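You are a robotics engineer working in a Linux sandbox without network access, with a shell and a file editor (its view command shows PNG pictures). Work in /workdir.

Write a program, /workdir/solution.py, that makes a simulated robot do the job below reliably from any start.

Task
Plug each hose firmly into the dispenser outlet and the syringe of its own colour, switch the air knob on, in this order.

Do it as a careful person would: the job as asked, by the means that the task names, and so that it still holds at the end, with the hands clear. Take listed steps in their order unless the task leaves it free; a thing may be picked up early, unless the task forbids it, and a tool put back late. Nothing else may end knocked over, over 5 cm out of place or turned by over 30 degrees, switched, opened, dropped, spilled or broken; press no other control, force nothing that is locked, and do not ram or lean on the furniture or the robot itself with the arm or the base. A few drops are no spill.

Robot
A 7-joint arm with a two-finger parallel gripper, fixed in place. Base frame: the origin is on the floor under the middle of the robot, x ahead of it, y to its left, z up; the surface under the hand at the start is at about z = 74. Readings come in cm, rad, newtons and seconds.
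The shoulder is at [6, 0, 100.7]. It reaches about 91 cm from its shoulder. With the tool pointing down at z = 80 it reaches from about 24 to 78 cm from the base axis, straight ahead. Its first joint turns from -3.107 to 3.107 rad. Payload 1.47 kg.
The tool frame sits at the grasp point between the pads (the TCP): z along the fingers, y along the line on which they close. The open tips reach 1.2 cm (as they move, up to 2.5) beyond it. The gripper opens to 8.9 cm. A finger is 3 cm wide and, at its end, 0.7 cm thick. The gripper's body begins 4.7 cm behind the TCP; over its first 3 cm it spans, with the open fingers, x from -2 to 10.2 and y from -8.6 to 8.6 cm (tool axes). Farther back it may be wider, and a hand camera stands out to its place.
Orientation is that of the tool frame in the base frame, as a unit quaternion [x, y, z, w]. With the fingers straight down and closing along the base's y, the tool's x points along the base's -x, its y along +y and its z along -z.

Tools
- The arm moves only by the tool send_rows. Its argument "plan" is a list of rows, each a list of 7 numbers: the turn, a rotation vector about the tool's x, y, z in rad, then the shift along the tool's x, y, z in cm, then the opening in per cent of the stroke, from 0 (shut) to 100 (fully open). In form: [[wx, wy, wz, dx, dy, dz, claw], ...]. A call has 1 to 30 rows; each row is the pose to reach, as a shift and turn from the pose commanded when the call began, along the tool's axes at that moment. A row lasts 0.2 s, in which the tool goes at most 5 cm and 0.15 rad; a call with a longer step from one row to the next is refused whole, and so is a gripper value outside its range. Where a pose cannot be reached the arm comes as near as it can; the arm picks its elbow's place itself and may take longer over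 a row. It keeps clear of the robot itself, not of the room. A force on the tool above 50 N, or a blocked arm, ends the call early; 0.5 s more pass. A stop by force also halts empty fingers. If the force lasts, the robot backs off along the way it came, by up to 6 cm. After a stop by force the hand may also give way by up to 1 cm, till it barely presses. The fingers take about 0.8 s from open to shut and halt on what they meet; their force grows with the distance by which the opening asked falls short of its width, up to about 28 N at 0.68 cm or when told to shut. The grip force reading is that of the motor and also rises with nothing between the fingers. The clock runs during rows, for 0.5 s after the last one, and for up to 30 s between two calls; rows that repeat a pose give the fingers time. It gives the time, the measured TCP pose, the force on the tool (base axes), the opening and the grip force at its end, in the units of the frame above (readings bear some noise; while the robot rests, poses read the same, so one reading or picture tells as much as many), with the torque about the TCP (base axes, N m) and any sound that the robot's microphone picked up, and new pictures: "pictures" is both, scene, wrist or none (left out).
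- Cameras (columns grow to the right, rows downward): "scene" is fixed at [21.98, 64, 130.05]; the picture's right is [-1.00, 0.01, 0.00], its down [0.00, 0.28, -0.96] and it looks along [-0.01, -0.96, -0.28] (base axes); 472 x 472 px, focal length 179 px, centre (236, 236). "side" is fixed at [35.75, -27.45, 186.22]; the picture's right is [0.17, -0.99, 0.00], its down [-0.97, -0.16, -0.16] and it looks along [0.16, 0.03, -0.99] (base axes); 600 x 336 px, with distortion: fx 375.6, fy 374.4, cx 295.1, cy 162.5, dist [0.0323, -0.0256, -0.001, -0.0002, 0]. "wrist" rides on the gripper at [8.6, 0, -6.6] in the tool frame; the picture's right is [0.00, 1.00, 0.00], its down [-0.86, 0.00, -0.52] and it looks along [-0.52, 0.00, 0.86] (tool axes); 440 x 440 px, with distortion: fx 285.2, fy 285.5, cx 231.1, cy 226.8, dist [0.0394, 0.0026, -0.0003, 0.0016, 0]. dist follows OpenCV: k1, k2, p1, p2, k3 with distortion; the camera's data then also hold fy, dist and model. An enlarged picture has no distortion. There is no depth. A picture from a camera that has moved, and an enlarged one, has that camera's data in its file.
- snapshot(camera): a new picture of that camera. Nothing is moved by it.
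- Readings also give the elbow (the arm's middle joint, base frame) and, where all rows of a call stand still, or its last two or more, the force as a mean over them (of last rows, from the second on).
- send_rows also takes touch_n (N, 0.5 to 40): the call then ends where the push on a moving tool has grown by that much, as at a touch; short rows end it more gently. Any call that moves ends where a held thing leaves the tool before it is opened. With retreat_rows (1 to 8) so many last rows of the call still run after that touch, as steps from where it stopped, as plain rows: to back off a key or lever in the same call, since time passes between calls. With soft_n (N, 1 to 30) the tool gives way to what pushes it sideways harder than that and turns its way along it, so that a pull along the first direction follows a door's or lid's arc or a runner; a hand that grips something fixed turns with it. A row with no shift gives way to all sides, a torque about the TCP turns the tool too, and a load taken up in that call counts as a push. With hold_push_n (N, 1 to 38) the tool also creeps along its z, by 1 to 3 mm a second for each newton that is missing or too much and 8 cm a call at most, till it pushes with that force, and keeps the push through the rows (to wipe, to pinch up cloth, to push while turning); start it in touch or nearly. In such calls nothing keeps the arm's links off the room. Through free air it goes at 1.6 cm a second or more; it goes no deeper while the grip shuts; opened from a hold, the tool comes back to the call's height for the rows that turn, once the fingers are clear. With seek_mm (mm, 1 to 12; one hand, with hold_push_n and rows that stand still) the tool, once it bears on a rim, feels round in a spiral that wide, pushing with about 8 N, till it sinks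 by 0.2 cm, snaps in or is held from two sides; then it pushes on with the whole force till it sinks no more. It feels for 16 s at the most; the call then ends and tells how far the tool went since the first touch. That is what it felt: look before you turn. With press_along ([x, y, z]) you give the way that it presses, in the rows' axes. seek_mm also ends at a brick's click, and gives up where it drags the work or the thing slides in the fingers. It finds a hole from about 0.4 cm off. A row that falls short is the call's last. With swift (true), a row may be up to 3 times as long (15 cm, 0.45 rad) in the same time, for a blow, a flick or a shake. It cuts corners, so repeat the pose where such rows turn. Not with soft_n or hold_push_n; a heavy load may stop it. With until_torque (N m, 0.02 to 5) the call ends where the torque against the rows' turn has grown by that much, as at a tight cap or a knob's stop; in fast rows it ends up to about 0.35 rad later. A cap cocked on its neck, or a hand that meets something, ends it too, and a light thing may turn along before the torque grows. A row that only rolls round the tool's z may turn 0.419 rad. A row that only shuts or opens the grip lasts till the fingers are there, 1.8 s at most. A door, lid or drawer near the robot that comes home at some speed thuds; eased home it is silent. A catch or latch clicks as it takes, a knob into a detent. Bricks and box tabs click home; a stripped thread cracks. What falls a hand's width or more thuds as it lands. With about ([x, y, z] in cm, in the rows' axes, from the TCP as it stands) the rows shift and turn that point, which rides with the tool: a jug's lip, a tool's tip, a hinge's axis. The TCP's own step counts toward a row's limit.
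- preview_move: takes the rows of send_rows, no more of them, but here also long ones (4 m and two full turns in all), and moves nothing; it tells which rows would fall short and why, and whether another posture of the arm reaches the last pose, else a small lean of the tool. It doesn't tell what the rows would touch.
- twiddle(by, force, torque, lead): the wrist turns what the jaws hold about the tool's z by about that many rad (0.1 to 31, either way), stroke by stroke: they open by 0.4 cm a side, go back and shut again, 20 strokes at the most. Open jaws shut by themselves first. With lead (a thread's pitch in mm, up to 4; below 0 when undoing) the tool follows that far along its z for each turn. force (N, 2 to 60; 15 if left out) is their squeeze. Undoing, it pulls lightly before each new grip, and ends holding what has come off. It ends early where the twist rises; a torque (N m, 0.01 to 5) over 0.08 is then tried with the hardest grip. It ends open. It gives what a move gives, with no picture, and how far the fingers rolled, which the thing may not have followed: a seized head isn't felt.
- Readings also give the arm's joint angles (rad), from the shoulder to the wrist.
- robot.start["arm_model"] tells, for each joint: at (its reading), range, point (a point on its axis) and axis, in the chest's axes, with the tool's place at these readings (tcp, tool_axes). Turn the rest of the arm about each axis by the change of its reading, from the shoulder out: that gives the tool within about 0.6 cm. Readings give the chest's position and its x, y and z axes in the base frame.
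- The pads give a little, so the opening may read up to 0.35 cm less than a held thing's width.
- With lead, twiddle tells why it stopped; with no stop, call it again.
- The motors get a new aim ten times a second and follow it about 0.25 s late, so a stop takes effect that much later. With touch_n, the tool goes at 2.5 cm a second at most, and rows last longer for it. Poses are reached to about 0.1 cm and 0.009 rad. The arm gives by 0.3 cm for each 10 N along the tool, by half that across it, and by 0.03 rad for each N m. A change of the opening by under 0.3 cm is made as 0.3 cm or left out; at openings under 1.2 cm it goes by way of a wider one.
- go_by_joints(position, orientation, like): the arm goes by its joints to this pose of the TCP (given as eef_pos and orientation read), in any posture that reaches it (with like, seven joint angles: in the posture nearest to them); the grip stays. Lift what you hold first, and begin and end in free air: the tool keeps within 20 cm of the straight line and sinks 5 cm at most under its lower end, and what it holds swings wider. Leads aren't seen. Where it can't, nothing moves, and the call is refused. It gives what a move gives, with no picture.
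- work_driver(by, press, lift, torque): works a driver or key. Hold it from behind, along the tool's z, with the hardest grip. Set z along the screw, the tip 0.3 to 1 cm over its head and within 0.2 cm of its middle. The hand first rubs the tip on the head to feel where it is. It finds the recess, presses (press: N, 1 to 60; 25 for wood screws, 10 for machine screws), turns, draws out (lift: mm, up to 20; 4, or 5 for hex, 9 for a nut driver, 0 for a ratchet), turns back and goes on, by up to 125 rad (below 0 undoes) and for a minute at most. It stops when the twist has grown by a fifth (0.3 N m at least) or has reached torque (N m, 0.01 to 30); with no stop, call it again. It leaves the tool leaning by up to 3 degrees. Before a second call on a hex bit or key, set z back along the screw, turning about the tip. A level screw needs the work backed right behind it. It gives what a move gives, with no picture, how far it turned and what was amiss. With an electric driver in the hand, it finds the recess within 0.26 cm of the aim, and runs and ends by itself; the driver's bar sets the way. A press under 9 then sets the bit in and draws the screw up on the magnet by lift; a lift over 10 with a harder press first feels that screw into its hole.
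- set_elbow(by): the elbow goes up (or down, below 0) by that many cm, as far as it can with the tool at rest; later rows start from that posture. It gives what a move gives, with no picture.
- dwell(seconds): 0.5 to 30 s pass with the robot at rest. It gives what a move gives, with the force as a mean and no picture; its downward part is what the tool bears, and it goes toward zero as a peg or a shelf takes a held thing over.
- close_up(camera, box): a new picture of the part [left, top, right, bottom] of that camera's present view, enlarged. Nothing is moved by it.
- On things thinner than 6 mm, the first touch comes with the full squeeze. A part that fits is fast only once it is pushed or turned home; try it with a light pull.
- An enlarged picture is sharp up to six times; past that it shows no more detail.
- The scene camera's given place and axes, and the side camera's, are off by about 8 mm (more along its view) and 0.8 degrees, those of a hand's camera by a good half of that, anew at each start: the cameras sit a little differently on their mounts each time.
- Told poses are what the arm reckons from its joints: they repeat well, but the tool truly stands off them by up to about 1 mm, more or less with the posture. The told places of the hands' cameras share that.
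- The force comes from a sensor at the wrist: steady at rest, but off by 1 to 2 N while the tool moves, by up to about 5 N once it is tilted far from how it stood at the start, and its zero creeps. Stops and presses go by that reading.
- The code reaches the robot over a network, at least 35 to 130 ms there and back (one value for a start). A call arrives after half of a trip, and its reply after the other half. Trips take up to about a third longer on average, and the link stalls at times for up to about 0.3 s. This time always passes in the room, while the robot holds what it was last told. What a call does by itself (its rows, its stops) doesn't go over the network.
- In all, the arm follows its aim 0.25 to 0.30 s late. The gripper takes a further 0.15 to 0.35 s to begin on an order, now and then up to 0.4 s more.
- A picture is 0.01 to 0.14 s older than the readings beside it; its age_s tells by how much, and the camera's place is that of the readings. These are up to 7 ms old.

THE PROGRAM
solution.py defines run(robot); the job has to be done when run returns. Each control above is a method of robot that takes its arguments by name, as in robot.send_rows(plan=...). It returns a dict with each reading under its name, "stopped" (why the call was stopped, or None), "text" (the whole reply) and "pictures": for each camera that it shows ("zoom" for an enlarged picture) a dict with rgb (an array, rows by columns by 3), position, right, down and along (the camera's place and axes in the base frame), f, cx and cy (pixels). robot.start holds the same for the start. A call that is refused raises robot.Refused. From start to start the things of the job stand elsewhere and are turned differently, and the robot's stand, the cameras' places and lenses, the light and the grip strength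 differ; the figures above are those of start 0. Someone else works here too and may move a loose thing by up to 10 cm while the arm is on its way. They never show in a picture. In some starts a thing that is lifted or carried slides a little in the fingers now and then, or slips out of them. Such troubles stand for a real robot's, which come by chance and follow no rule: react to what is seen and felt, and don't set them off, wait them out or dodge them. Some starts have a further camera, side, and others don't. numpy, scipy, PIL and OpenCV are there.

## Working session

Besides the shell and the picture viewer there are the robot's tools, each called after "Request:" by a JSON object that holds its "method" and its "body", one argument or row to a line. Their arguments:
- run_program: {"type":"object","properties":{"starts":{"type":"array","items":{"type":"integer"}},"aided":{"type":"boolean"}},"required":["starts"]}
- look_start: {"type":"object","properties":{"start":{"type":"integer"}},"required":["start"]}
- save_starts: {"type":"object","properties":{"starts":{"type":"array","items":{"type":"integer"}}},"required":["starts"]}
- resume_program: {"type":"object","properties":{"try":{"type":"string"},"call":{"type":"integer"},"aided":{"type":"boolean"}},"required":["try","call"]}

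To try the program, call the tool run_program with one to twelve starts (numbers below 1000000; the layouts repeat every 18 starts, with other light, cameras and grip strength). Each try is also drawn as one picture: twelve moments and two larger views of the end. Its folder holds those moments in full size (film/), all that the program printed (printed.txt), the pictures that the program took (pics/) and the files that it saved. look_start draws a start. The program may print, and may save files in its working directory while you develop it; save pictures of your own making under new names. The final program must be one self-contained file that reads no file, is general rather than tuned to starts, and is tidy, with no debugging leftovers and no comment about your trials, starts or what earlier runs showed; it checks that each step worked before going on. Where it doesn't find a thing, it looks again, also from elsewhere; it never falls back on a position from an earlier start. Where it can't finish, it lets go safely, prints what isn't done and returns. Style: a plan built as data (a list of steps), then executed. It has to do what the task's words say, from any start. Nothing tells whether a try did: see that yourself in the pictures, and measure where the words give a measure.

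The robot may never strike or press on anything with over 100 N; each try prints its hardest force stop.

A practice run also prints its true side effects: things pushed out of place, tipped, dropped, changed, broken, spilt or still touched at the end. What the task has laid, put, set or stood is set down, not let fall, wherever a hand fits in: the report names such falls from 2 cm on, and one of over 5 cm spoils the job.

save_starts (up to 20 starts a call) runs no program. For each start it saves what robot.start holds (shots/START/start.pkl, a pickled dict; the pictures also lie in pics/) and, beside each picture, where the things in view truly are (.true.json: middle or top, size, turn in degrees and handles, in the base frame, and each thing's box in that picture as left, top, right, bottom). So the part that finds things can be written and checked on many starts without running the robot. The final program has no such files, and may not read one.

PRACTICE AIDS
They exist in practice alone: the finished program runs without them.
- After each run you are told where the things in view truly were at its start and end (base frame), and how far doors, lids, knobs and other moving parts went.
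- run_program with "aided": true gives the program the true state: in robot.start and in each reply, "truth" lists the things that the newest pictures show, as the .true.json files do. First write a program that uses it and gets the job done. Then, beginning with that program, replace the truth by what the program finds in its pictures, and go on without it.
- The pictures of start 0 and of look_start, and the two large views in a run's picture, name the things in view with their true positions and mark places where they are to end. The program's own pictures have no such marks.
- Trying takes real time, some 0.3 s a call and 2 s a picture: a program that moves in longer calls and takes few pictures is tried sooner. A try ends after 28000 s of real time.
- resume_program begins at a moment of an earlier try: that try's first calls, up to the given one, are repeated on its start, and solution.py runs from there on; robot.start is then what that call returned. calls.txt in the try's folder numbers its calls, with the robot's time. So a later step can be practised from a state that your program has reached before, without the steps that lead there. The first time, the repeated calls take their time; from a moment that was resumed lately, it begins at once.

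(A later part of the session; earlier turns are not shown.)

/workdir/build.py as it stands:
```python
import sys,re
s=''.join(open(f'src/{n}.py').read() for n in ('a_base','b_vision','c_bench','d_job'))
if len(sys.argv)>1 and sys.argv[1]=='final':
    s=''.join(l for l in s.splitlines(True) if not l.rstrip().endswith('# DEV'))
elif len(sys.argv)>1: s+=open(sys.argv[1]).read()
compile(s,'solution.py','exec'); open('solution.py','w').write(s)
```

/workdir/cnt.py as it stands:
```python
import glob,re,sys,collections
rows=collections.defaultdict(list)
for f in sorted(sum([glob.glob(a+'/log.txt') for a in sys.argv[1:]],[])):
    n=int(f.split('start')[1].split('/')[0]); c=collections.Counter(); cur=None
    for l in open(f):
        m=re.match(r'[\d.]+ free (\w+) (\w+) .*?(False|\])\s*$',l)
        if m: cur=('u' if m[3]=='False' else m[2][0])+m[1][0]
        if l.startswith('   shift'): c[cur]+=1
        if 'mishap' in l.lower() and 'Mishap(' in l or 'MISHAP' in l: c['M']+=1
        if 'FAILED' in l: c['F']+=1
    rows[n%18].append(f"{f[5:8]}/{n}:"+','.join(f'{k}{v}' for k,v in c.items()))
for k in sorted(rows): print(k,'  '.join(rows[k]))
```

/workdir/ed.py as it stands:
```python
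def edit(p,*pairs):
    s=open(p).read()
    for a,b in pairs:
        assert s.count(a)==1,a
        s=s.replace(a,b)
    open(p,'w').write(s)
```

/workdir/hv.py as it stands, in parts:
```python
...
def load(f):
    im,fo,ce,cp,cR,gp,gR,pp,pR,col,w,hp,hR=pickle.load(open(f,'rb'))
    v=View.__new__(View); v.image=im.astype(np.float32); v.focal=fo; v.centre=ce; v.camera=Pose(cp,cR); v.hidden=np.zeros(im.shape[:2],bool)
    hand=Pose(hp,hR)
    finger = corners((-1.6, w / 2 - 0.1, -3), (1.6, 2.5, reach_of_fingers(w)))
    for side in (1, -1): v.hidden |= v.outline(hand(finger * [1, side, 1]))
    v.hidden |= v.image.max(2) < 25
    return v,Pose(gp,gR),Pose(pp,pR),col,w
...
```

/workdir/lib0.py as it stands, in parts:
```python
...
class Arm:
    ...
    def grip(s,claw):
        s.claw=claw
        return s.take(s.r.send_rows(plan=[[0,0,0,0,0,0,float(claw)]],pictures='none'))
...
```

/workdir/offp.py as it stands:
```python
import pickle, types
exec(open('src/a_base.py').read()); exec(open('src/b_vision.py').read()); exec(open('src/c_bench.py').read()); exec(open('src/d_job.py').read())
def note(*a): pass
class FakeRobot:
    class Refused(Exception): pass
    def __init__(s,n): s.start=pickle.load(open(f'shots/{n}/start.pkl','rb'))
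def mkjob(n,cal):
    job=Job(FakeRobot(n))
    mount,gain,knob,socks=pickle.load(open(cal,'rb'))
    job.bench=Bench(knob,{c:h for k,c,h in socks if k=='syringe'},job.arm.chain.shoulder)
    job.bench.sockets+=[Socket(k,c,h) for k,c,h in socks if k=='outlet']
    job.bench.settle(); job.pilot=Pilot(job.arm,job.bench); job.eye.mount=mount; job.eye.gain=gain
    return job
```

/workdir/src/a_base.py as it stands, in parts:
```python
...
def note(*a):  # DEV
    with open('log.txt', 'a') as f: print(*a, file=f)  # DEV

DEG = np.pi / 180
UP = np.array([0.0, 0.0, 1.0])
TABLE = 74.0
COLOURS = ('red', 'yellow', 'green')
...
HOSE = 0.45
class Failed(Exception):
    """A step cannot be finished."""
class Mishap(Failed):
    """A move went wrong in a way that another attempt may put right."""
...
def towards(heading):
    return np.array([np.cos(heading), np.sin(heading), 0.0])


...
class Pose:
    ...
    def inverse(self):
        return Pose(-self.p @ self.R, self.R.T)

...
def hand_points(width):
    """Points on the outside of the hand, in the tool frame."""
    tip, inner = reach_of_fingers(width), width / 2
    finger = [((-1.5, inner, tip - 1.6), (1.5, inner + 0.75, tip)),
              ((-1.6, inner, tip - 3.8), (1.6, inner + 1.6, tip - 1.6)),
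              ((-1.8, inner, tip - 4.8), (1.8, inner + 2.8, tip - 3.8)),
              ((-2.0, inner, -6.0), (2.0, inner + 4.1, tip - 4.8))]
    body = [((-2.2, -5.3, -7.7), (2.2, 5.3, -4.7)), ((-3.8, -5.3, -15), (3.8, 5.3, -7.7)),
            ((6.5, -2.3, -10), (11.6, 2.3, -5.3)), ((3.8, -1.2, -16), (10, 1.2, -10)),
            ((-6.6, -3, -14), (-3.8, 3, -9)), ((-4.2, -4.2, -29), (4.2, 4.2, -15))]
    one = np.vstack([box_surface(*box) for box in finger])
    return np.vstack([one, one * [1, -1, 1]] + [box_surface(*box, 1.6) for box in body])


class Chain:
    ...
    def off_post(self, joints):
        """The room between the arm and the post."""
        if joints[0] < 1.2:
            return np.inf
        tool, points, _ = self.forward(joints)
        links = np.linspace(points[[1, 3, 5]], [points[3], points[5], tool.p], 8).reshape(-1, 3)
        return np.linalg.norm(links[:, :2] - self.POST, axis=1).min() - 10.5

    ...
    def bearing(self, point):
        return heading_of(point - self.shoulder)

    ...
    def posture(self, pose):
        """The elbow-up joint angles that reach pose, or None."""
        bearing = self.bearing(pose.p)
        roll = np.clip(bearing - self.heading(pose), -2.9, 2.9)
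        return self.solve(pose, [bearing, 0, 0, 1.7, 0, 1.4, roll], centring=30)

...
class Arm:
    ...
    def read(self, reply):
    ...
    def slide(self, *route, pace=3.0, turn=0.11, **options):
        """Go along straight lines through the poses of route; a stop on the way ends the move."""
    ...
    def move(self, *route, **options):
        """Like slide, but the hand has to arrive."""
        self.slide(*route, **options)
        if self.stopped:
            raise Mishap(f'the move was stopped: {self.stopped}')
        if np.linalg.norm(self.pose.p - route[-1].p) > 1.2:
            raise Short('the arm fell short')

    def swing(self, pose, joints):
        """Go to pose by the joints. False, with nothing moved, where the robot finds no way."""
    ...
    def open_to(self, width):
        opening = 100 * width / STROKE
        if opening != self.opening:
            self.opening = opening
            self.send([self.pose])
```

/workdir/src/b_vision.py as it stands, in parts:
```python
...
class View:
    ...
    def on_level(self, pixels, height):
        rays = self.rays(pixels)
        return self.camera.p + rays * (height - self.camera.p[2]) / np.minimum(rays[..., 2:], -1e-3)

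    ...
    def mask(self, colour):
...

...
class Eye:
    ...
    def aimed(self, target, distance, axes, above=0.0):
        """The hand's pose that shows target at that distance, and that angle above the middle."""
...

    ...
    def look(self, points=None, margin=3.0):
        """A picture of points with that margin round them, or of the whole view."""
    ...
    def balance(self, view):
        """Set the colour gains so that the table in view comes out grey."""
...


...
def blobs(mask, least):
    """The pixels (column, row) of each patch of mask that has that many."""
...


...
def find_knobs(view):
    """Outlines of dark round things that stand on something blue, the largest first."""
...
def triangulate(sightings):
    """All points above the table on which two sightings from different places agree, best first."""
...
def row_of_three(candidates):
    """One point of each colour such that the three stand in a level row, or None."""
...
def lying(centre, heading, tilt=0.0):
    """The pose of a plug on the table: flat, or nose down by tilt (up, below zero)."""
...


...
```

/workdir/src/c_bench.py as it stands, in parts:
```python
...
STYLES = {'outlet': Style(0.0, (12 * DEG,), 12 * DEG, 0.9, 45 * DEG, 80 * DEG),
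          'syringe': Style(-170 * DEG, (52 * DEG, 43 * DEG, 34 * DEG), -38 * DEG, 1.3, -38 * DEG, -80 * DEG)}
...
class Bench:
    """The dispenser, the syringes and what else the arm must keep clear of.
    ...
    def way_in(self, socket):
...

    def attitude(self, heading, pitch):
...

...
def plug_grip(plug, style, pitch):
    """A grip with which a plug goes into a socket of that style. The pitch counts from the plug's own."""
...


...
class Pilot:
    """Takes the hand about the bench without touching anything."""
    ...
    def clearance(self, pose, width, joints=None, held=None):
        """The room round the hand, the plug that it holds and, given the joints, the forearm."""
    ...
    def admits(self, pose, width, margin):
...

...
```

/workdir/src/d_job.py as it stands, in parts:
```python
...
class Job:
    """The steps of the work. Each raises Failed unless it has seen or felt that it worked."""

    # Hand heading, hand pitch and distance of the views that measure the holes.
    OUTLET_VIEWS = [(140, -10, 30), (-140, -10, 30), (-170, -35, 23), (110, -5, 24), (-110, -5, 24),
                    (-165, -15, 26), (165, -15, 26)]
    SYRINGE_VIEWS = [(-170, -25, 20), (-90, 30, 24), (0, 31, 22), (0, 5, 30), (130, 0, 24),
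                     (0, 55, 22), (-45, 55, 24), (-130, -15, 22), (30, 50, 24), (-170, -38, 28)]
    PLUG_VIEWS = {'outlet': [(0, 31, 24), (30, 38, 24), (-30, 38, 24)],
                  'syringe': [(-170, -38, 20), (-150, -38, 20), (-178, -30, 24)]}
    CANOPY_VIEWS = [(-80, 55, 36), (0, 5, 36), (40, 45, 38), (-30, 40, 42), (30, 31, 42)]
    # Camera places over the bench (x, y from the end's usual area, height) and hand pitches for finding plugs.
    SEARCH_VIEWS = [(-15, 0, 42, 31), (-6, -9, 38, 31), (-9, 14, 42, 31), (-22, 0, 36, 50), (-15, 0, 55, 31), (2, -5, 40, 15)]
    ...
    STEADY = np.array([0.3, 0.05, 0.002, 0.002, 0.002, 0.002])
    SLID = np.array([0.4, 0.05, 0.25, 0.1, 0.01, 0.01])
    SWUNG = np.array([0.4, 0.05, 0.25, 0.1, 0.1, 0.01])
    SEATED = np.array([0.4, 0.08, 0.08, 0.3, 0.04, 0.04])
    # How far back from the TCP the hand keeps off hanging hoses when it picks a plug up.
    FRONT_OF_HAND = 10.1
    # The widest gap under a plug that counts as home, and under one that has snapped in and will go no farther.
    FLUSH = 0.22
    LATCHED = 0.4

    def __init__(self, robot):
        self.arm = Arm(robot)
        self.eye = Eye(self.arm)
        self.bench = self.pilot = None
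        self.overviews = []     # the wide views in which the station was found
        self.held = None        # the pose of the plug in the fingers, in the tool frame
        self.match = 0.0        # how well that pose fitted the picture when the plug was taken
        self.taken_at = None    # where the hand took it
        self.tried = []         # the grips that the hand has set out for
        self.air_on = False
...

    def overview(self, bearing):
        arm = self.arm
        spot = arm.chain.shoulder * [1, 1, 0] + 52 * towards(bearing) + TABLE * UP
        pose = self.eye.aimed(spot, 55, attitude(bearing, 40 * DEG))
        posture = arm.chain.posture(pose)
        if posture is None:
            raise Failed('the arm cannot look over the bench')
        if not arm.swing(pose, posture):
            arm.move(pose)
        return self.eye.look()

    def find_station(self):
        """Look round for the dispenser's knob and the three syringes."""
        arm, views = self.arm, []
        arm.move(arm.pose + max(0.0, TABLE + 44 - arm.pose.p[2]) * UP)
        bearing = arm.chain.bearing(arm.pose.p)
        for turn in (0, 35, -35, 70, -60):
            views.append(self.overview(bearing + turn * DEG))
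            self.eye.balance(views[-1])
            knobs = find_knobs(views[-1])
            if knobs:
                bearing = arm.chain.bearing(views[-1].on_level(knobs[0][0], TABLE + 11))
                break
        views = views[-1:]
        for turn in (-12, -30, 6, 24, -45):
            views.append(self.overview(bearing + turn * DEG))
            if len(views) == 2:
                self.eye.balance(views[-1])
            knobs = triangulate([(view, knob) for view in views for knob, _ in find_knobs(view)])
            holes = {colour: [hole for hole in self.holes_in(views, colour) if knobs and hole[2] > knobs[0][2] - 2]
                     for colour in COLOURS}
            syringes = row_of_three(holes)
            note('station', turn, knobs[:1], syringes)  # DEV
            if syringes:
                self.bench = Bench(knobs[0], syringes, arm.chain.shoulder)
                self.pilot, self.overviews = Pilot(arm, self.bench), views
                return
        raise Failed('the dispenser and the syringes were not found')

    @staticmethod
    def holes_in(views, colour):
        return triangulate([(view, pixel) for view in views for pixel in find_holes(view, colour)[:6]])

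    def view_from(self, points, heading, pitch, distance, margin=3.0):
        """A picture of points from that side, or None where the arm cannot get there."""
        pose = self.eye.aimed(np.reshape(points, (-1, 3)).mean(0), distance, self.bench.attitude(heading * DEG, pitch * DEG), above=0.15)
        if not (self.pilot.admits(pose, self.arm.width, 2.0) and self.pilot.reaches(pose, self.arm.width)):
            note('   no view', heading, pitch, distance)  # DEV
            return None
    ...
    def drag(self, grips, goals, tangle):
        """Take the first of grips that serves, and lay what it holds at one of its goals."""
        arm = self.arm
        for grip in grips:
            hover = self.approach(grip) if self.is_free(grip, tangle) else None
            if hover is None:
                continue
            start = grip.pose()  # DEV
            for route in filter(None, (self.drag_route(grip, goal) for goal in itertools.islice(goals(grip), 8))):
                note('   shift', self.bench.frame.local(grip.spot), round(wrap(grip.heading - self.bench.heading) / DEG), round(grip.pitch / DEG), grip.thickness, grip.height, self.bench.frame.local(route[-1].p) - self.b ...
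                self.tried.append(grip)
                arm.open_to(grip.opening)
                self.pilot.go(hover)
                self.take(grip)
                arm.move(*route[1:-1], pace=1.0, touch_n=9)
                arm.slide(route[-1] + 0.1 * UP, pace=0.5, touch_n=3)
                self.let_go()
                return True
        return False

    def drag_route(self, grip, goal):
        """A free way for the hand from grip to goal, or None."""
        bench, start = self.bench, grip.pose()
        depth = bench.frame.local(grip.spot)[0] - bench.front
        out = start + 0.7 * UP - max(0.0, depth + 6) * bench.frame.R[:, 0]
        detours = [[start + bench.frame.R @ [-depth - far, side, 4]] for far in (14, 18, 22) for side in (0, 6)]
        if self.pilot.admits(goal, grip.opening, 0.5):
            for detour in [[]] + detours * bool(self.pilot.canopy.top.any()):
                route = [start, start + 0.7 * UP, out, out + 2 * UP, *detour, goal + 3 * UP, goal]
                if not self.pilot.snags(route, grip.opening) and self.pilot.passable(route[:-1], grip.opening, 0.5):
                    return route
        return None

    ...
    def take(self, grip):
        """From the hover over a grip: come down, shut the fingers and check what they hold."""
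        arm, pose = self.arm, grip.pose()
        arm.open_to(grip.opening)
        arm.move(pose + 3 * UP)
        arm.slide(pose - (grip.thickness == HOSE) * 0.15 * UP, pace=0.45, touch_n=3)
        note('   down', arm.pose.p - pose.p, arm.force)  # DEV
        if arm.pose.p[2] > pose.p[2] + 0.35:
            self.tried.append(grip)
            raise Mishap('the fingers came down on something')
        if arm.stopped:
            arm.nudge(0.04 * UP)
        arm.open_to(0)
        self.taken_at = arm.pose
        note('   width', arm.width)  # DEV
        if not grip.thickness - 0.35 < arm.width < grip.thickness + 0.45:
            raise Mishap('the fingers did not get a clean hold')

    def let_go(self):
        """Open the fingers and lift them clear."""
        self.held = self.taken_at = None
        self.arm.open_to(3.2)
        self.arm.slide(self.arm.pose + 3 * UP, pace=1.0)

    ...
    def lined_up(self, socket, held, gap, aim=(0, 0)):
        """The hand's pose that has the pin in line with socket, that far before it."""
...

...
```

View /workdir/m.png

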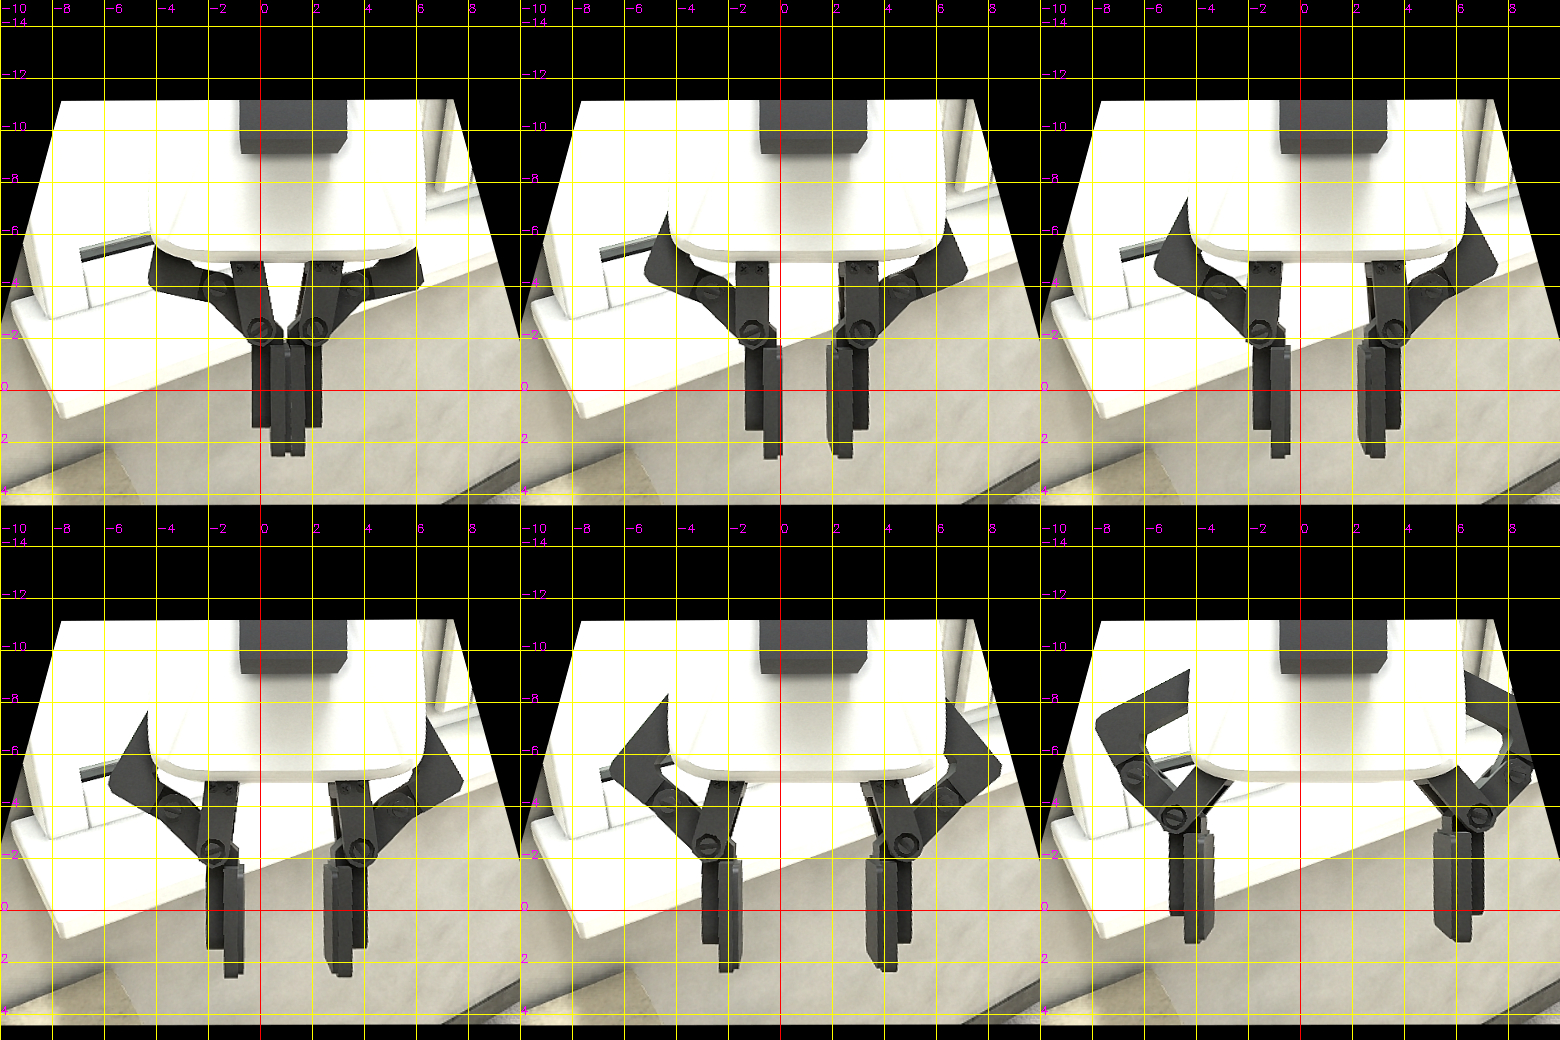

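```bash
cd /workdir; ls shots | tr '\n' ' '; cat > t63.py <<'E'
exec(open('offp.py').read())
import json,glob
for n in sorted(int(d) for d in __import__('os').listdir('shots')):
    job=Job(FakeRobot(n)); arm=job.arm
    kn=None
    for f in glob.glob(f'shots/{n}/pics/*.true.json'):
        T=json.load(open(f)); T=T if isinstance(T,list) else T.get('things',T)
        for t in T:
            if 'knob' in t['name']: kn=np.array(t.get('centre',t.get('middle')))
    v=job.eye.lens; job.eye.balance(v); k=find_knobs(v)
    b=blobs(v.mask('blue'),200)
    print(n,'hand',round(arm.chain.bearing(arm.pose.p)/DEG),arm.pose.p,'knob',kn is not None and round(arm.chain.bearing(kn)/DEG),'seen',[round(arm.chain.bearing(v.on_level(p,TABLE+11))/DEG) for p,_ in k],'blue',[(len(p),round(arm.chain.bearing(v.on_level(np.median(p,0),TABLE+8))/DEG)) for p in b])
job=Job(FakeRobot(12)); arm=job.arm
for b in range(-100,140,10):
    spot = arm.chain.shoulder * [1, 1, 0] + 52 * towards(b*DEG) + TABLE * UP
    pose = job.eye.aimed(spot, 55, attitude(b*DEG, 40 * DEG)); q=arm.chain.posture(pose)
    print(b,q,None if q is None else round(arm.chain.off_post(q),1))
E
python t63.py
```

```text
0 1 10 11 12 13 14 15 16 17 2 3 4 5 6 7 8 9 0 hand 4 [ 38.1    2.31 111.73] knob -10 seen [-9] blue [(3377, -8)]
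1 hand 78 [ 15.82  44.42 114.74] knob 57 seen [57] blue [(4689, 56)]
2 hand 5 [ 39.08   2.73 115.59] knob 48 seen [] blue []
3 hand -44 [ 35.85 -29.27 110.75] knob -10 seen [] blue [(3165, -13)]
4 hand 14 [ 39.75   8.37 110.58] knob 43 seen [] blue [(2295, 36)]
5 hand 51 [ 32.68  32.83 112.73] knob 39 seen [39] blue [(5049, 37)]
6 hand -4 [ 39.09  -2.22 112.54] knob 43 seen [] blue []
7 hand 110 [ -7.92  38.35 119.13] knob 85 seen [87] blue [(4543, 87)]
8 hand -28 [ 40.12 -17.85 112.31] knob 39 seen [] blue []
9 hand 35 [ 39.88  23.48 119.64] knob 43 seen [44] blue [(5310, 42)]
10 hand -36 [ 32.89 -19.23 114.56] knob 10 seen [10] blue [(4969, 7)]
11 hand 17 [ 37.4    9.68 110.9 ] knob 48 seen [] blue [(2827, 40)]
12 hand 59 [ 28.15  36.73 119.32] knob 57 seen [58] blue [(2215, 58), (6092, 56)]
13 hand -8 [ 41.05  -5.18 120.18] knob 48 seen [] blue []
14 hand 11 [ 41.72   7.2  114.56] knob 43 seen [] blue [(3883, 37)]
15 hand 15 [ 42.65   9.6  113.77] knob 53 seen [] blue [(261, 44)]
16 hand 8 [ 38.89   4.67 117.5 ] knob 39 seen [] blue [(3252, 34)]
17 hand 31 [ 35.27  17.65 110.59] knob 53 seen [] blue [(3349, 46)]
-100 [-1.75 -0.71 -0.    2.35  0.    0.81  0.  ] inf
-90 [-1.57 -0.71 -0.    2.35  0.    0.81  0.  ] inf
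-80 [-1.4  -0.71 -0.    2.35  0.    0.81  0.  ] inf
-70 [-1.22 -0.71 -0.    2.35  0.    0.81  0.  ] inf
-60 [-1.05 -0.71 -0.    2.35  0.    0.81  0.  ] inf
-50 [-0.87 -0.71 -0.    2.35  0.    0.81  0.  ] inf
-40 [-0.7  -0.71 -0.    2.35  0.    0.81  0.  ] inf
-30 [-0.52 -0.71 -0.    2.35  0.    0.81  0.  ] inf
-20 [-0.35 -0.71 -0.    2.35  0.    0.81  0.  ] inf
-10 [-0.17 -0.71 -0.    2.35  0.    0.81  0.  ] inf
0 [-0.   -0.71 -0.    2.35  0.    0.81  0.  ] inf
10 [ 0.17 -0.71 -0.    2.35  0.    0.81  0.  ] inf
20 [ 0.35 -0.71 -0.    2.35  0.    0.81  0.  ] inf
30 [ 0.52 -0.71 -0.    2.35  0.    0.81  0.  ] inf
40 [ 0.7  -0.71 -0.    2.35  0.    0.81  0.  ] inf
50 [ 0.87 -0.71 -0.    2.35  0.    0.81  0.  ] inf
60 [ 1.05 -0.71 -0.    2.35  0.    0.81  0.  ] inf
70 [ 1.22 -0.71 -0.    2.35  0.    0.81  0.  ] 10.8
80 [ 1.4  -0.71 -0.    2.35  0.    0.81  0.  ] 8.7
90 [ 1.57 -0.71 -0.    2.35  0.    0.81  0.  ] 6.2
100 [ 1.16 -0.79  0.39  2.33  0.52  0.91 -0.4 ] inf
110 [ 0.92 -0.95  0.58  2.29  0.86  1.12 -0.64] inf
120 [ 0.96 -1.02  0.61  2.27  0.96  1.22 -0.7 ] inf
130 [ 0.97 -1.12  0.64  2.26  1.08  1.36 -0.78] inf
```

```bash
cd /workdir; rm -rf src_v7; cp -r src src_v7; cat > t.py <<'E'
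from ed import edit
edit('src/a_base.py',
("""              ((-2.0, inner, -6.0), (2.0, inner + 4.1, tip - 4.8))]
""","""              ((-2.0, inner, -6.0), (2.0, inner + 4.1, tip - 4.8)),
              ((-1.8, 4.5, tip - 9.6), (1.8, min(inner + 5.3, 8.8), tip - 6.0))]
"""))
s=open('src/d_job.py').read()
a=s.index("    def overview(self, bearing):"); b=s.index("    @staticmethod\n    def holes_in")
s=s[:a]+'''    def overview(self, bearing):
        """A wide picture of the table in that direction, or from as near to it as the arm gets."""
        arm = self.arm
        bearing = np.clip(bearing, self.FAN.min(), self.FAN.max())
        spot = arm.chain.shoulder * [1, 1, 0] + 52 * towards(bearing) + TABLE * UP
        pose = self.eye.aimed(spot, 55, attitude(bearing, 40 * DEG))
        posture = arm.chain.posture(pose)
        if posture is None or not arm.swing(pose, posture):
            with suppress(Short):
                arm.move(pose)
        return self.eye.look()

    def find_station(self):
        """Look round for the dispenser's knob, then beside it for the syringes."""
        arm = self.arm
        arm.slide(arm.pose + max(0.0, TABLE + 44 - arm.pose.p[2]) * UP)
        offsets = np.abs(self.FAN - arm.chain.bearing(arm.pose.p))
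        for bearing in self.FAN[np.lexsort([offsets, np.arange(len(self.FAN)) % 2])]:
            view = self.overview(bearing)
            self.eye.balance(view)
            knobs = find_knobs(view)
            if knobs and self.find_syringes(view, arm.chain.bearing(view.on_level(knobs[0][0], TABLE + 11))):
                return
        raise Failed('the dispenser and the syringes were not found')

    def find_syringes(self, view, bearing):
        """Add views round the knob's bearing until they place it and the three syringes."""
        views = [view]
        for turn in (-12, -30, 6, 24, -45):
            views.append(self.overview(bearing + turn * DEG))
            if len(views) == 2:
                self.eye.balance(views[-1])
            knobs = triangulate([(view, knob) for view in views for knob, _ in find_knobs(view)])
            holes = {colour: [hole for hole in self.holes_in(views, colour) if knobs and hole[2] > knobs[0][2] - 2]
                     for colour in COLOURS}
            syringes = row_of_three(holes)
            note('station', turn, knobs[:1], syringes)  # DEV
            if syringes:
                self.bench = Bench(knobs[0], syringes, self.arm.chain.shoulder)
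                self.pilot, self.overviews = Pilot(self.arm, self.bench), views
                return True
        return False

'''+s[b:]
open('src/d_job.py','w').write(s)
edit('src/d_job.py',
("""    # Hand heading, hand pitch and distance of the views that measure the holes.
""","""    # The bearings at which the arm can look over the table. Every second one is tried first.
    FAN = np.arange(90, -61, -15) * DEG
    # Hand heading, hand pitch and distance of the views that measure the holes.
"""),
("""        arm.open_to(grip.opening)
        arm.move(pose + 3 * UP)
        arm.slide(pose - (grip.thickness == HOSE) * 0.15 * UP, pace=0.45, touch_n=3)
""","""        arm.open_to(grip.opening)
        arm.slide(pose + 3 * UP, touch_n=8)
        if not arm.stopped:
            arm.slide(pose - (grip.thickness == HOSE) * 0.15 * UP, pace=0.45, touch_n=3)
"""),
("raise Mishap('the fingers came down on something')","raise Mishap('the hand came down on something')"))
E
python t.py; python build.py; cat > t64.py <<'E'
exec(open('offp.py').read())
import glob,re
seen={}
for f in sorted(glob.glob('runs/04[2-5]_start*/cal.pkl')):
    n=int(re.search(r'start(\d+)',f).group(1))%18; seen[n]=f
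for n in sorted(seen):
    job=mkjob(n,seen[n]); b=job.bench; out=[]
    for s in b.sockets: s.state='home'
    for s in b.sockets:
        s.state='empty'
        for pitch in STYLES[s.kind].pick_pitches:
            plug=lying(np.array([30.,0,0]),0.0); g=plug_grip(plug,STYLES[s.kind],pitch); held=g.pose().inverse()*plug
            pose=job.lined_up(s,held,0.3)+0.8*b.way_in(s)
            out.append(round(float(job.pilot.clearance(pose,1.7)),2) if job.pilot.admits(pose,1.7,0) else 'NO')
        s.state='home'
    print(n,out)
E
python t64.py
```

```text
1 [0.47, 0.45, 0.45, 0.47, 0.45, 0.45, 0.47, 0.45, 0.45, 0.89, 0.89, 0.9]
2 [0.47, 0.45, 0.45, 0.47, 0.45, 0.45, 0.47, 0.45, 0.45, 0.86, 0.86, 0.86]
3 [0.47, 0.45, 0.45, 0.47, 0.45, 0.45, 0.47, 0.45, 0.45, 0.93, 0.92, 0.92]
4 [0.47, 0.45, 0.45, 0.47, 0.45, 0.45, 0.47, 0.45, 0.45, 0.88, 0.88, 0.88]
5 [0.47, 0.45, 0.45, 0.47, 0.45, 0.45, 0.47, 0.45, 0.45, 0.93, 0.93, 0.93]
7 [0.47, 0.45, 0.45, 0.47, 0.45, 0.45, 0.47, 0.45, 0.45, 0.85, 0.85, 0.85]
8 [0.47, 0.45, 0.45, 0.47, 0.45, 0.45, 0.47, 0.45, 0.45, 0.91, 0.91, 0.91]
9 [0.47, 0.45, 0.45, 0.47, 0.45, 0.45, 0.47, 0.45, 0.45, 0.88, 0.88, 0.89]
10 [0.47, 0.45, 0.45, 0.47, 0.45, 0.45, 0.47, 0.45, 0.45, 0.88, 0.88, 0.88]
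11 [0.47, 0.45, 0.45, 0.47, 0.45, 0.45, 0.47, 0.45, 0.45, 0.93, 0.93, 0.93]
12 [0.47, 0.45, 0.45, 0.47, 0.45, 0.45, 0.47, 0.45, 0.45, 0.91, 0.91, 0.91]
13 [0.47, 0.45, 0.45, 0.47, 0.45, 0.45, 0.47, 0.45, 0.45, 0.9, 0.9, 0.9]
14 [0.47, 0.45, 0.45, 0.47, 0.45, 0.45, 0.47, 0.45, 0.45, 0.88, 0.88, 0.88]
15 [0.47, 0.45, 0.45, 0.47, 0.45, 0.45, 0.47, 0.45, 0.45, 0.89, 0.89, 0.89]
17 [0.47, 0.45, 0.45, 0.47, 0.45, 0.45, 0.47, 0.45, 0.45, 0.91, 0.91, 0.91]
```

```bash
cd /workdir; cat > t.py <<'E'
from ed import edit
edit('src/d_job.py',("        if self.pilot.admits(goal, grip.opening, 0.5):\n","        if self.pilot.admits(goal, self.RELEASE, 0.5):\n"),
("""    LATCHED = 0.4
""","""    LATCHED = 0.4
    # The opening at which the fingers are free of a plug.
    RELEASE = 3.2
"""))
s=open('src/d_job.py').read(); print(s.count('open_to(3.2)')); open('src/d_job.py','w').write(s.replace('open_to(3.2)','open_to(self.RELEASE)'))
E
python t.py; python build.py; cat lg2.sh; ./lg2.sh runs/045_start159 runs/045_start109 runs/045_start79 | cut -c1-200; python cnt.py 'runs/04[2-5]_*'
```

```text
5
#!/bin/bash
for d in "$@"; do echo "== $d"; grep -v '^      \|blob' $d/log.txt | sed 's/the commanded pose.*//' | grep "free \|MISHAP\|mishap\|FAILED\|refused\|shift \|rim\|left the\|draw out\|its limit\|put back\|resting.*, [1-9][0-9]*)\]" | sed 's/np.True_/T/g; s/np.False_/F/g; s/np.float64//g' | cut -c1-130; done
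== runs/045_start159
85.4 free green syringe [-18.67 -39.07  74.79] -98 True False
85.4 free red syringe [ -7.93 -47.    74.79] -87 False False
   shift [ -7.97 -46.3   74.79] -87 12 1.732 0.1 [-3.53  1.51  0.  ] 6
118.7 free red syringe [-11.48 -46.5   74.8 ] -90 True False
118.7 free yellow syringe [-25.88 -39.33  74.74] -89 True False
121.7 free green outlet [-5.67  6.33 74.81] 79 True [(True, False)]
   shift [-9.18 -6.17 74.23] 51 40 0.45 0.1 [-11.43  -3.85   0.  ] 6
155.1 free green outlet [-11.78   0.17  74.79] 43 True [(False, True)]
   shift [-11.24   0.61  74.75] 42 12 1.732 0.1 [-9.91  7.79  0.  ] 6
184.5 free green outlet [-20.57   7.44  74.8 ] 86 True [(True, True)]
232.7 free yellow outlet [-26.18   9.14  74.76] 91 True [(True, True)]
311.5 free red outlet [-14.23   0.97  74.8 ] 84 True [(True, False)]
   shift [-14.2    0.98  74.75] 84 12 1.732 0.1 [-1.85  2.99  0.  ] 6
338.7 free red outlet [-16.1    3.8   74.78] 84 True [(True, True)]
392.6 free green syringe [-16.96 -33.79  74.77] -88 True [(False, True), (False, True), (False, True)]
   shift [-16.89 -35.01  74.75] -104 12 1.732 0.1 [-2.07 -1.52  0.  ] 6
   mishap Mishap('the fingers did not get a clean hold')
417.0 free green syringe [-16.51 -33.32  74.78] -95 True [(False, True), (False, True), (False, True)]
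   shift [-16.62 -34.54  74.75] -97 12 1.732 0.1 [-2.21 -1.49  0.  ] 6
445.9 free green syringe [-19.08 -35.07  74.79] -86 True [(True, True), (True, True), (True, True)]
513.5 free red syringe [-13.78 -37.55  74.78] -70 True [(True, True), (True, True), (True, True)]
580.1 free yellow syringe [-25.92 -39.33  74.75] -88 True [(True, True), (True, True), (True, True)]
== runs/045_start109
82.4 free green syringe [-21.92 -39.27  74.8 ] -91 True False
82.4 free red syringe [ -2.19 -41.64  74.76] -85 False False
110.7 FAILED bring the plug for the second syringe to the front the red hose cannot be reached
120.3 free yellow syringe [-17.84 -31.93  74.74] -91 True False
123.0 free green outlet [-20.73   9.28  74.77] 90 True [(True, True)]
211.6 free yellow outlet [-16.72  16.53  74.72] 89 True [(True, True)]
261.6 free red outlet [-6.27  6.63 74.8 ] 96 True [(True, False)]
   shift [ -8.77 -14.89  74.22] -90 0 0.45 0.1 [-11.83  -3.97   0.  ] 6
296.2 free red outlet [-10.81   0.53  74.75] 64 True [(True, False)]
   shift [-17.19 -11.48  74.22] -132 12 0.45 0.1 [-3.41 -3.53  0.  ] 6
324.8 free red outlet [-13.78  -3.29  74.74] 59 True [(False, False)]
   shift [-13.71  -3.31  74.75] -118 12 1.732 0.51 [-3.62  4.4   0.  ] 6
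   mishap Mishap('the fingers did not get a clean hold')
352.3 free red outlet [-8.62 -4.37 74.75] 43 True [(True, False)]
   shift [-15.   -11.83  74.22] -141 0 0.45 0.1 [-5.6  -3.03  0.  ] 6
383.9 free red outlet [-13.39  -8.17  74.74] 36 True [(True, True)]
388.8 MISHAP the plug does not lie free
400.1 free red outlet [-13.39  -8.19  74.74] 37 True [(F, True)]
   shift [-13.37  -8.15  74.75] -143 0 1.732 0.1 [-4.23  4.5   0.  ] 6
   mishap Mishap('the fingers came down on something')
422.2 free red outlet [-13.3   -7.8   74.74] 41 True [(F, True)]
   shift [-13.27  -7.76  74.75] 39 52 1.732 0.1 [-3.7   2.63  0.  ] 6
451.1 free red outlet [-17.64  -4.5   74.77] 75 True [(True, True)]
522.7 free green syringe [-21.89 -39.37  74.79] -75 True [(True, True), (True, True), (True, True)]
586.9 free red syringe [ -7.82 -38.45  74.74] -79 False [(True, False), (True, False), (True, False)]
   shift [-11.79 -31.47  74.22] 126 -15 0.45 0.1 [-8.81  5.2   0.  ] 6
629.2 free red syringe [-16.11 -32.91  74.74] -73 True [(False, False), (False, True), (False, True)]
   shift [-15.69 -34.08  74.75] -58 12 1.732 0.1 [ 2.49 -1.56  0.  ] 6
   mishap Mishap('the fingers did not get a clean hold')
658.2 free red syringe [-16.55 -32.76  74.76] -68 True [(False, False), (False, True), (False, True)]
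   shift [-16.09 -33.89  74.75] 127 -15 1.732 0.1 [ 2.84 -1.59  0.  ] 6
   mishap Mishap('the fingers did not get a clean hold')
691.7 free red syringe [-16.73 -32.2   74.77] -63 True [(False, True), (False, True), (False, True)]
   shift [-16.39 -32.8   74.75] -49 12 1.732 0.1 [ 3.06 -2.26  0.  ] 6
725.8 free red syringe [-13.32 -34.22  74.75] -69 True [(True, True), (True, True), (True, True)]
788.9 free yellow syringe [-19.12 -32.91  74.73] -61 True [(True, True), (True, True), (True, True)]
== runs/045_start79
80.0 free green syringe [ -4.64 -48.78  74.75] -84 False False
   shift [ -4.72 -48.08  74.75] -69 25 1.732 0.1 [-6.93  0.01  0.  ] 6
112.2 free green syringe [-11.48 -48.82  74.77] -85 True False
112.2 free red syringe [  1.08 -40.75  74.76] -78 False False
   shift [-7.59  8.11 74.76] -79 56 1.732 0.1 [-13.07   3.94   0.  ] 6
154.4 free red syringe [ -8.93 -37.03  74.75] -97 True False
154.4 free yellow syringe [-23.91 -37.38  74.75] -91 True False
157.5 free green outlet [-9.69 -0.76 74.75] 98 True [(True, False)]
   shift [-9.68 -0.71 74.75] -67 52 1.732 0.1 [-3.17  0.08  0.  ] 6
187.3 free green outlet [-13.03  -0.64  74.75] 103 True [(True, True)]
270.4 free yellow outlet [-23.74  11.05  74.73] 90 True [(True, True)]
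323.8 free red outlet [-20.3   10.57  74.74] 100 True [(True, True)]
359.1 insert red outlet (0, 0) rim
361.1 MISHAP the plug has slid too far in the fingers
411.8 free red outlet [-19.89  10.65  74.75] 95 True [(True, True)]
462.8 free green syringe [-10.68 -50.79  74.77] -95 True [(True, False), (True, False), (True, True)]
   shift [-11.66 -32.9   74.22] 161 -15 0.45 0.1 [-13.51   2.56   0.  ] 6
   mishap Mishap('the fingers came down on something')
490.1 free green syringe [-10.67 -50.79  74.77] -95 True [(True, False), (True, False), (True, True)]
   shift [-12.53 -32.67  74.22] 171 -15 0.45 0.1 [-11.13   2.33   0.  ] 6
   mishap Mishap('the fingers came down on something')
518.2 free green syringe [-10.67 -50.78  74.77] -95 True [(True, False), (True, False), (True, True)]
   shift [-12.52 -32.68  74.22] -10 40 0.45 0.1 [-11.14   3.85   0.  ] 6
547.2 free green syringe [-10.66 -50.8   74.76] -95 True [(True, False), (True, False), (True, True)]
645.5 free red syringe [-25.38 -31.78  74.75] -80 True [(False, True), (False, True), (False, True)]
   shift [-27.13 -28.49  74.22] -25 12 0.45 0.1 [ 4.96 -0.34  0.  ] 6
   mishap Mishap('the fingers came down on something')
674.3 free red syringe [-25.37 -31.84  74.75] -82 True [(False, True), (False, True), (False, True)]
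   shift [-27.21 -28.49  74.22] 155 -15 0.45 0.1 [ 5.04 -0.35  0.  ] 6
   mishap Mishap('the fingers came down on something')
707.9 free red syringe [-25.31 -31.89  74.75] -82 True [(False, True), (False, True), (False, True)]
   shift [-25.12 -35.56  74.74] -67 12 1.732 0.1 [-0.25 -2.81  0.  ] 6
751.7 free red syringe [-24.22 -34.1   74.77] -95 True [(True, True), (True, True), (True, True)]
783.7 MISHAP the plug has slid too far in the fingers
828.0 free red syringe [-24.11 -34.25  74.76] -123 True [(True, True), (True, True), (True, True)]
889.6 free yellow syringe [-25.19 -38.25  74.73] -78 True [(True, True), (True, True), (True, True)]
1 042/73:ur4,M4,F5  043/73:ur1,or2,sr1  043/91:ur1,or2,sr1  045/109:F1,or6,M5,sr4
2 043/92:og1,oy7,M5,or8,sg1,sr1  045/110:og1,oy2,sg1,sr1  045/92:og1,sg1,sr1
3 043/93:
4 042/58:M1,or1,sg1,sr2  043/76:or1,sg1
5 042/59:M1,sg1,sr1  043/77:sr1
7 043/79:ug1,ur2,og1,oy1,sg1,M2,sr1,F1  044/79:sr8  045/79:ug1,ur1,og1,M6,sg3,sr3  045/97:ug1,ur1,og1,sg6,M5
8 042/62:M3,oy3,sg1,sr1  045/80:M2,oy2,sg1,sr1
9 042/63:or1
10 042/64:oy1  045/82:oy1
11 042/65:og1,sg2,sr1  043/83:og1,sg1
12 042/66:or1,sg8,M3  043/66:or1,sg2,M1,sr1  043/84:or1,sg1,sr1  045/102:F3
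13 042/85:sg5,F4  043/103:sg1,sr1  043/85:sg1,sr1  045/121:sg2,sr1
14 042/68:M2  045/86:M3
15 042/123:ur1,og2,or1,sg1  042/141:ur1,og2,or1,sg1  045/159:ur1,og2,or1,sg2,M1
17 045/71:ug1,og1,sg3
```

```bash
cd /workdir; python build.py final; wc solution.py; awk 'length>120{print FILENAME":"FNR": "length": "$0}' solution.py; grep -n -i 'note(\|pickle\|dbg\|truth\|\.clock\|reply\b' solution.py; cat > unused.py <<'E'
import ast,re,collections
src=open('solution.py').read(); t=ast.parse(src)
words=collections.Counter(re.findall(r'[A-Za-z_]\w*',src))
for n in ast.walk(t):
    if isinstance(n,(ast.FunctionDef,ast.ClassDef)) and words[n.name]<2 and not n.name.startswith('__'): print('unused def',n.name)
    if isinstance(n,ast.FunctionDef):
        st={x.id for x in ast.walk(n) if isinstance(x,ast.Name) and isinstance(x.ctx,ast.Store)}|{a.arg for a in n.args.args}
        ld={x.id for x in ast.walk(n) if isinstance(x,ast.Name) and isinstance(x.ctx,ast.Load)}
        for v in st-ld-{'_'}: print('unused var',n.name,v)
    if isinstance(n,ast.Attribute) and isinstance(n.ctx,ast.Store) and not any(isinstance(m,ast.Attribute) and isinstance(m.ctx,ast.Load) and m.attr==n.attr for m in ast.walk(t)): print('unused attr',n.attr)
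    if isinstance(n,ast.Assign):
        for x in n.targets:
            if isinstance(x,ast.Name) and x.id.isupper() and words[x.id]<2: print('unused const',x.id)
    if isinstance(n,(ast.Import,ast.ImportFrom)):
        for a in n.names:
            if words[a.asname or a.name]<2: print('unused import',a.name)
E
python unused.py
```

```text
 1836 10798 91600 solution.py
solution.py:235: 121:         steps = max(np.linalg.norm(end.p - start.p) / pace, np.linalg.norm(np.abs(tilt) + abs(last - first) * UP) / turn)
solution.py:237: 121:         return [Pose(start.p + s * (end.p - start.p), spin((first + s * (last - first)) * UP) @ spin(s * tilt) @ upright)
solution.py:407: 125:         self.hidden |= cv2.dilate(np.uint8(mask), disc(2)) > cv2.dilate(np.uint8(self.thick(mask, scale)), disc(0.6 * scale))
solution.py:489: 127:         dark = cv2.morphologyEx(cv2.morphologyEx(dark, cv2.MORPH_CLOSE, disc(0.25 * scale)), cv2.MORPH_OPEN, disc(0.4 * scale))
solution.py:765: 128:         return Pose(socket.hole - BODY / 2 * way, np.column_stack([way, self.frame.R[:, 1], np.cross(way, self.frame.R[:, 1])]))
solution.py:784: 127:         shapes = [self.frame(corners(np.add(low, [-0.5, -0.5, TABLE + 2.2]), np.add(high, 0.5))) for low, high in self.columns]
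solution.py:786: 127:         shapes += [socket.hole + corners((-0.2, -2.1, -2.1), (0.2, 2.1, 2.1)) @ self.frame.R.T for socket in self.of('outlet')]
solution.py:802: 122:             labels, _ = ndimage.label(carve(views, colour, cells.reshape(-1, 3)).reshape(40, 100, 40), np.ones((3, 3, 3)))
solution.py:924: 121:         """Whether the arm can follow the straight lines through route, with that much room or as much as at its ends."""
solution.py:942: 122:         if self.clearance(pose, width) < margin or abs(self.chain.heading(pose) - self.chain.bearing(pose.p)) > 172 * DEG:
solution.py:1021: 126:     SEARCH_VIEWS = [(-15, 0, 42, 31), (-6, -9, 38, 31), (-9, 14, 42, 31), (-22, 0, 36, 50), (-15, 0, 55, 31), (2, -5, 40, 15)]
solution.py:1103: 137:         pose = self.eye.aimed(np.reshape(points, (-1, 3)).mean(0), distance, self.bench.attitude(heading * DEG, pitch * DEG), above=0.15)
solution.py:1171: 126:         own, other = [np.mean([bench.frame.local(s.hole)[1] for s in bench.of(kind)]) for kind in (socket.kind, partner.kind)]
solution.py:1176: 125:             if plug and (partner.plugged or len(plugs) > 1 or side * (bench.frame.local(plug.p)[1] - (own + other) / 2) > 0):
solution.py:1187: 121:         area = np.array([other.hole for other in bench.sockets]) * [1, 1, 0] + (TABLE + 9) * UP - 9 * bench.frame.R[:, 0]
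solution.py:1202: 122:             if not pilot.snags(route, width, depth) and pilot.passable(route, width, 0.5) and pilot.reaches(hover, width):
solution.py:1262: 122:                     remedies = (self.make_way, self.shift) if covered or attempt % 3 == 2 else (self.shift, self.make_way)
solution.py:1279: 122:                    if np.linalg.norm(near.p - plug.p) < 12 and view.sample(view.mask(other.colour), around).mean() > 0.03)
solution.py:1338: 146:         return self.drag(self.grips_on_hose(socket, view, unseen.p), lambda grip: self.pulls(unseen.p, grip), Tangle(view, socket.colour, unseen))
solution.py:1384: 122:         turn = 0.0 if by_hose else np.clip(wrap(bench.heading + style.rest_heading - heading_of(plug.R[:, 0])), -1.0, 1.0)
solution.py:1387: 124:         for x, y in itertools.product(bench.front - np.arange(7, 23, 1.5), np.arange(min(0, lane - spot[1]) - 7.5, 8, 1.5)):
solution.py:1392: 125:             taut = partner.plugged and np.linalg.norm(laid.p - partner.hole) > max(42, np.linalg.norm(plug.p - partner.hole))
solution.py:1400: 129:             yield from (motion * grip.pose() for motion in motions if self.pilot.admits(motion * grip.pose(), grip.opening, 1.2))
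solution.py:1690: 135:             fits = [fit_plug(view, socket.colour, seated.varied(np.array([-0.1, 0, 0, roll, 0, 0])), self.SEATED) for roll in (0, 0.5)]
solution.py:1805: 122:             *[Step(f'bring the plug for the {name} syringe to the front', Job.unthread, (rank,)) for rank, name in ranks],
259:    def read(self, reply):
260:        self.pose = Pose(np.array(reply['eef_pos']), Rotation.from_quat(reply['orientation']).as_matrix())
261:        self.joints = np.array(reply['joint angles'])
262:        self.width = reply['gripper_width']
263:        self.force = np.array(reply.get('mean force', reply['wrist_force']))
264:        self.stopped = reply.get('stopped')
265:        self.sounds += ' '.join(line for line in reply['text'].splitlines() if line.startswith('heard'))
441:        reply = self.arm.robot.close_up(camera='wrist', box=[left, top, left + 2 * half, top + 2 * half])
442:        return View(reply['pictures']['zoom'], self.mount, self.gain)
```

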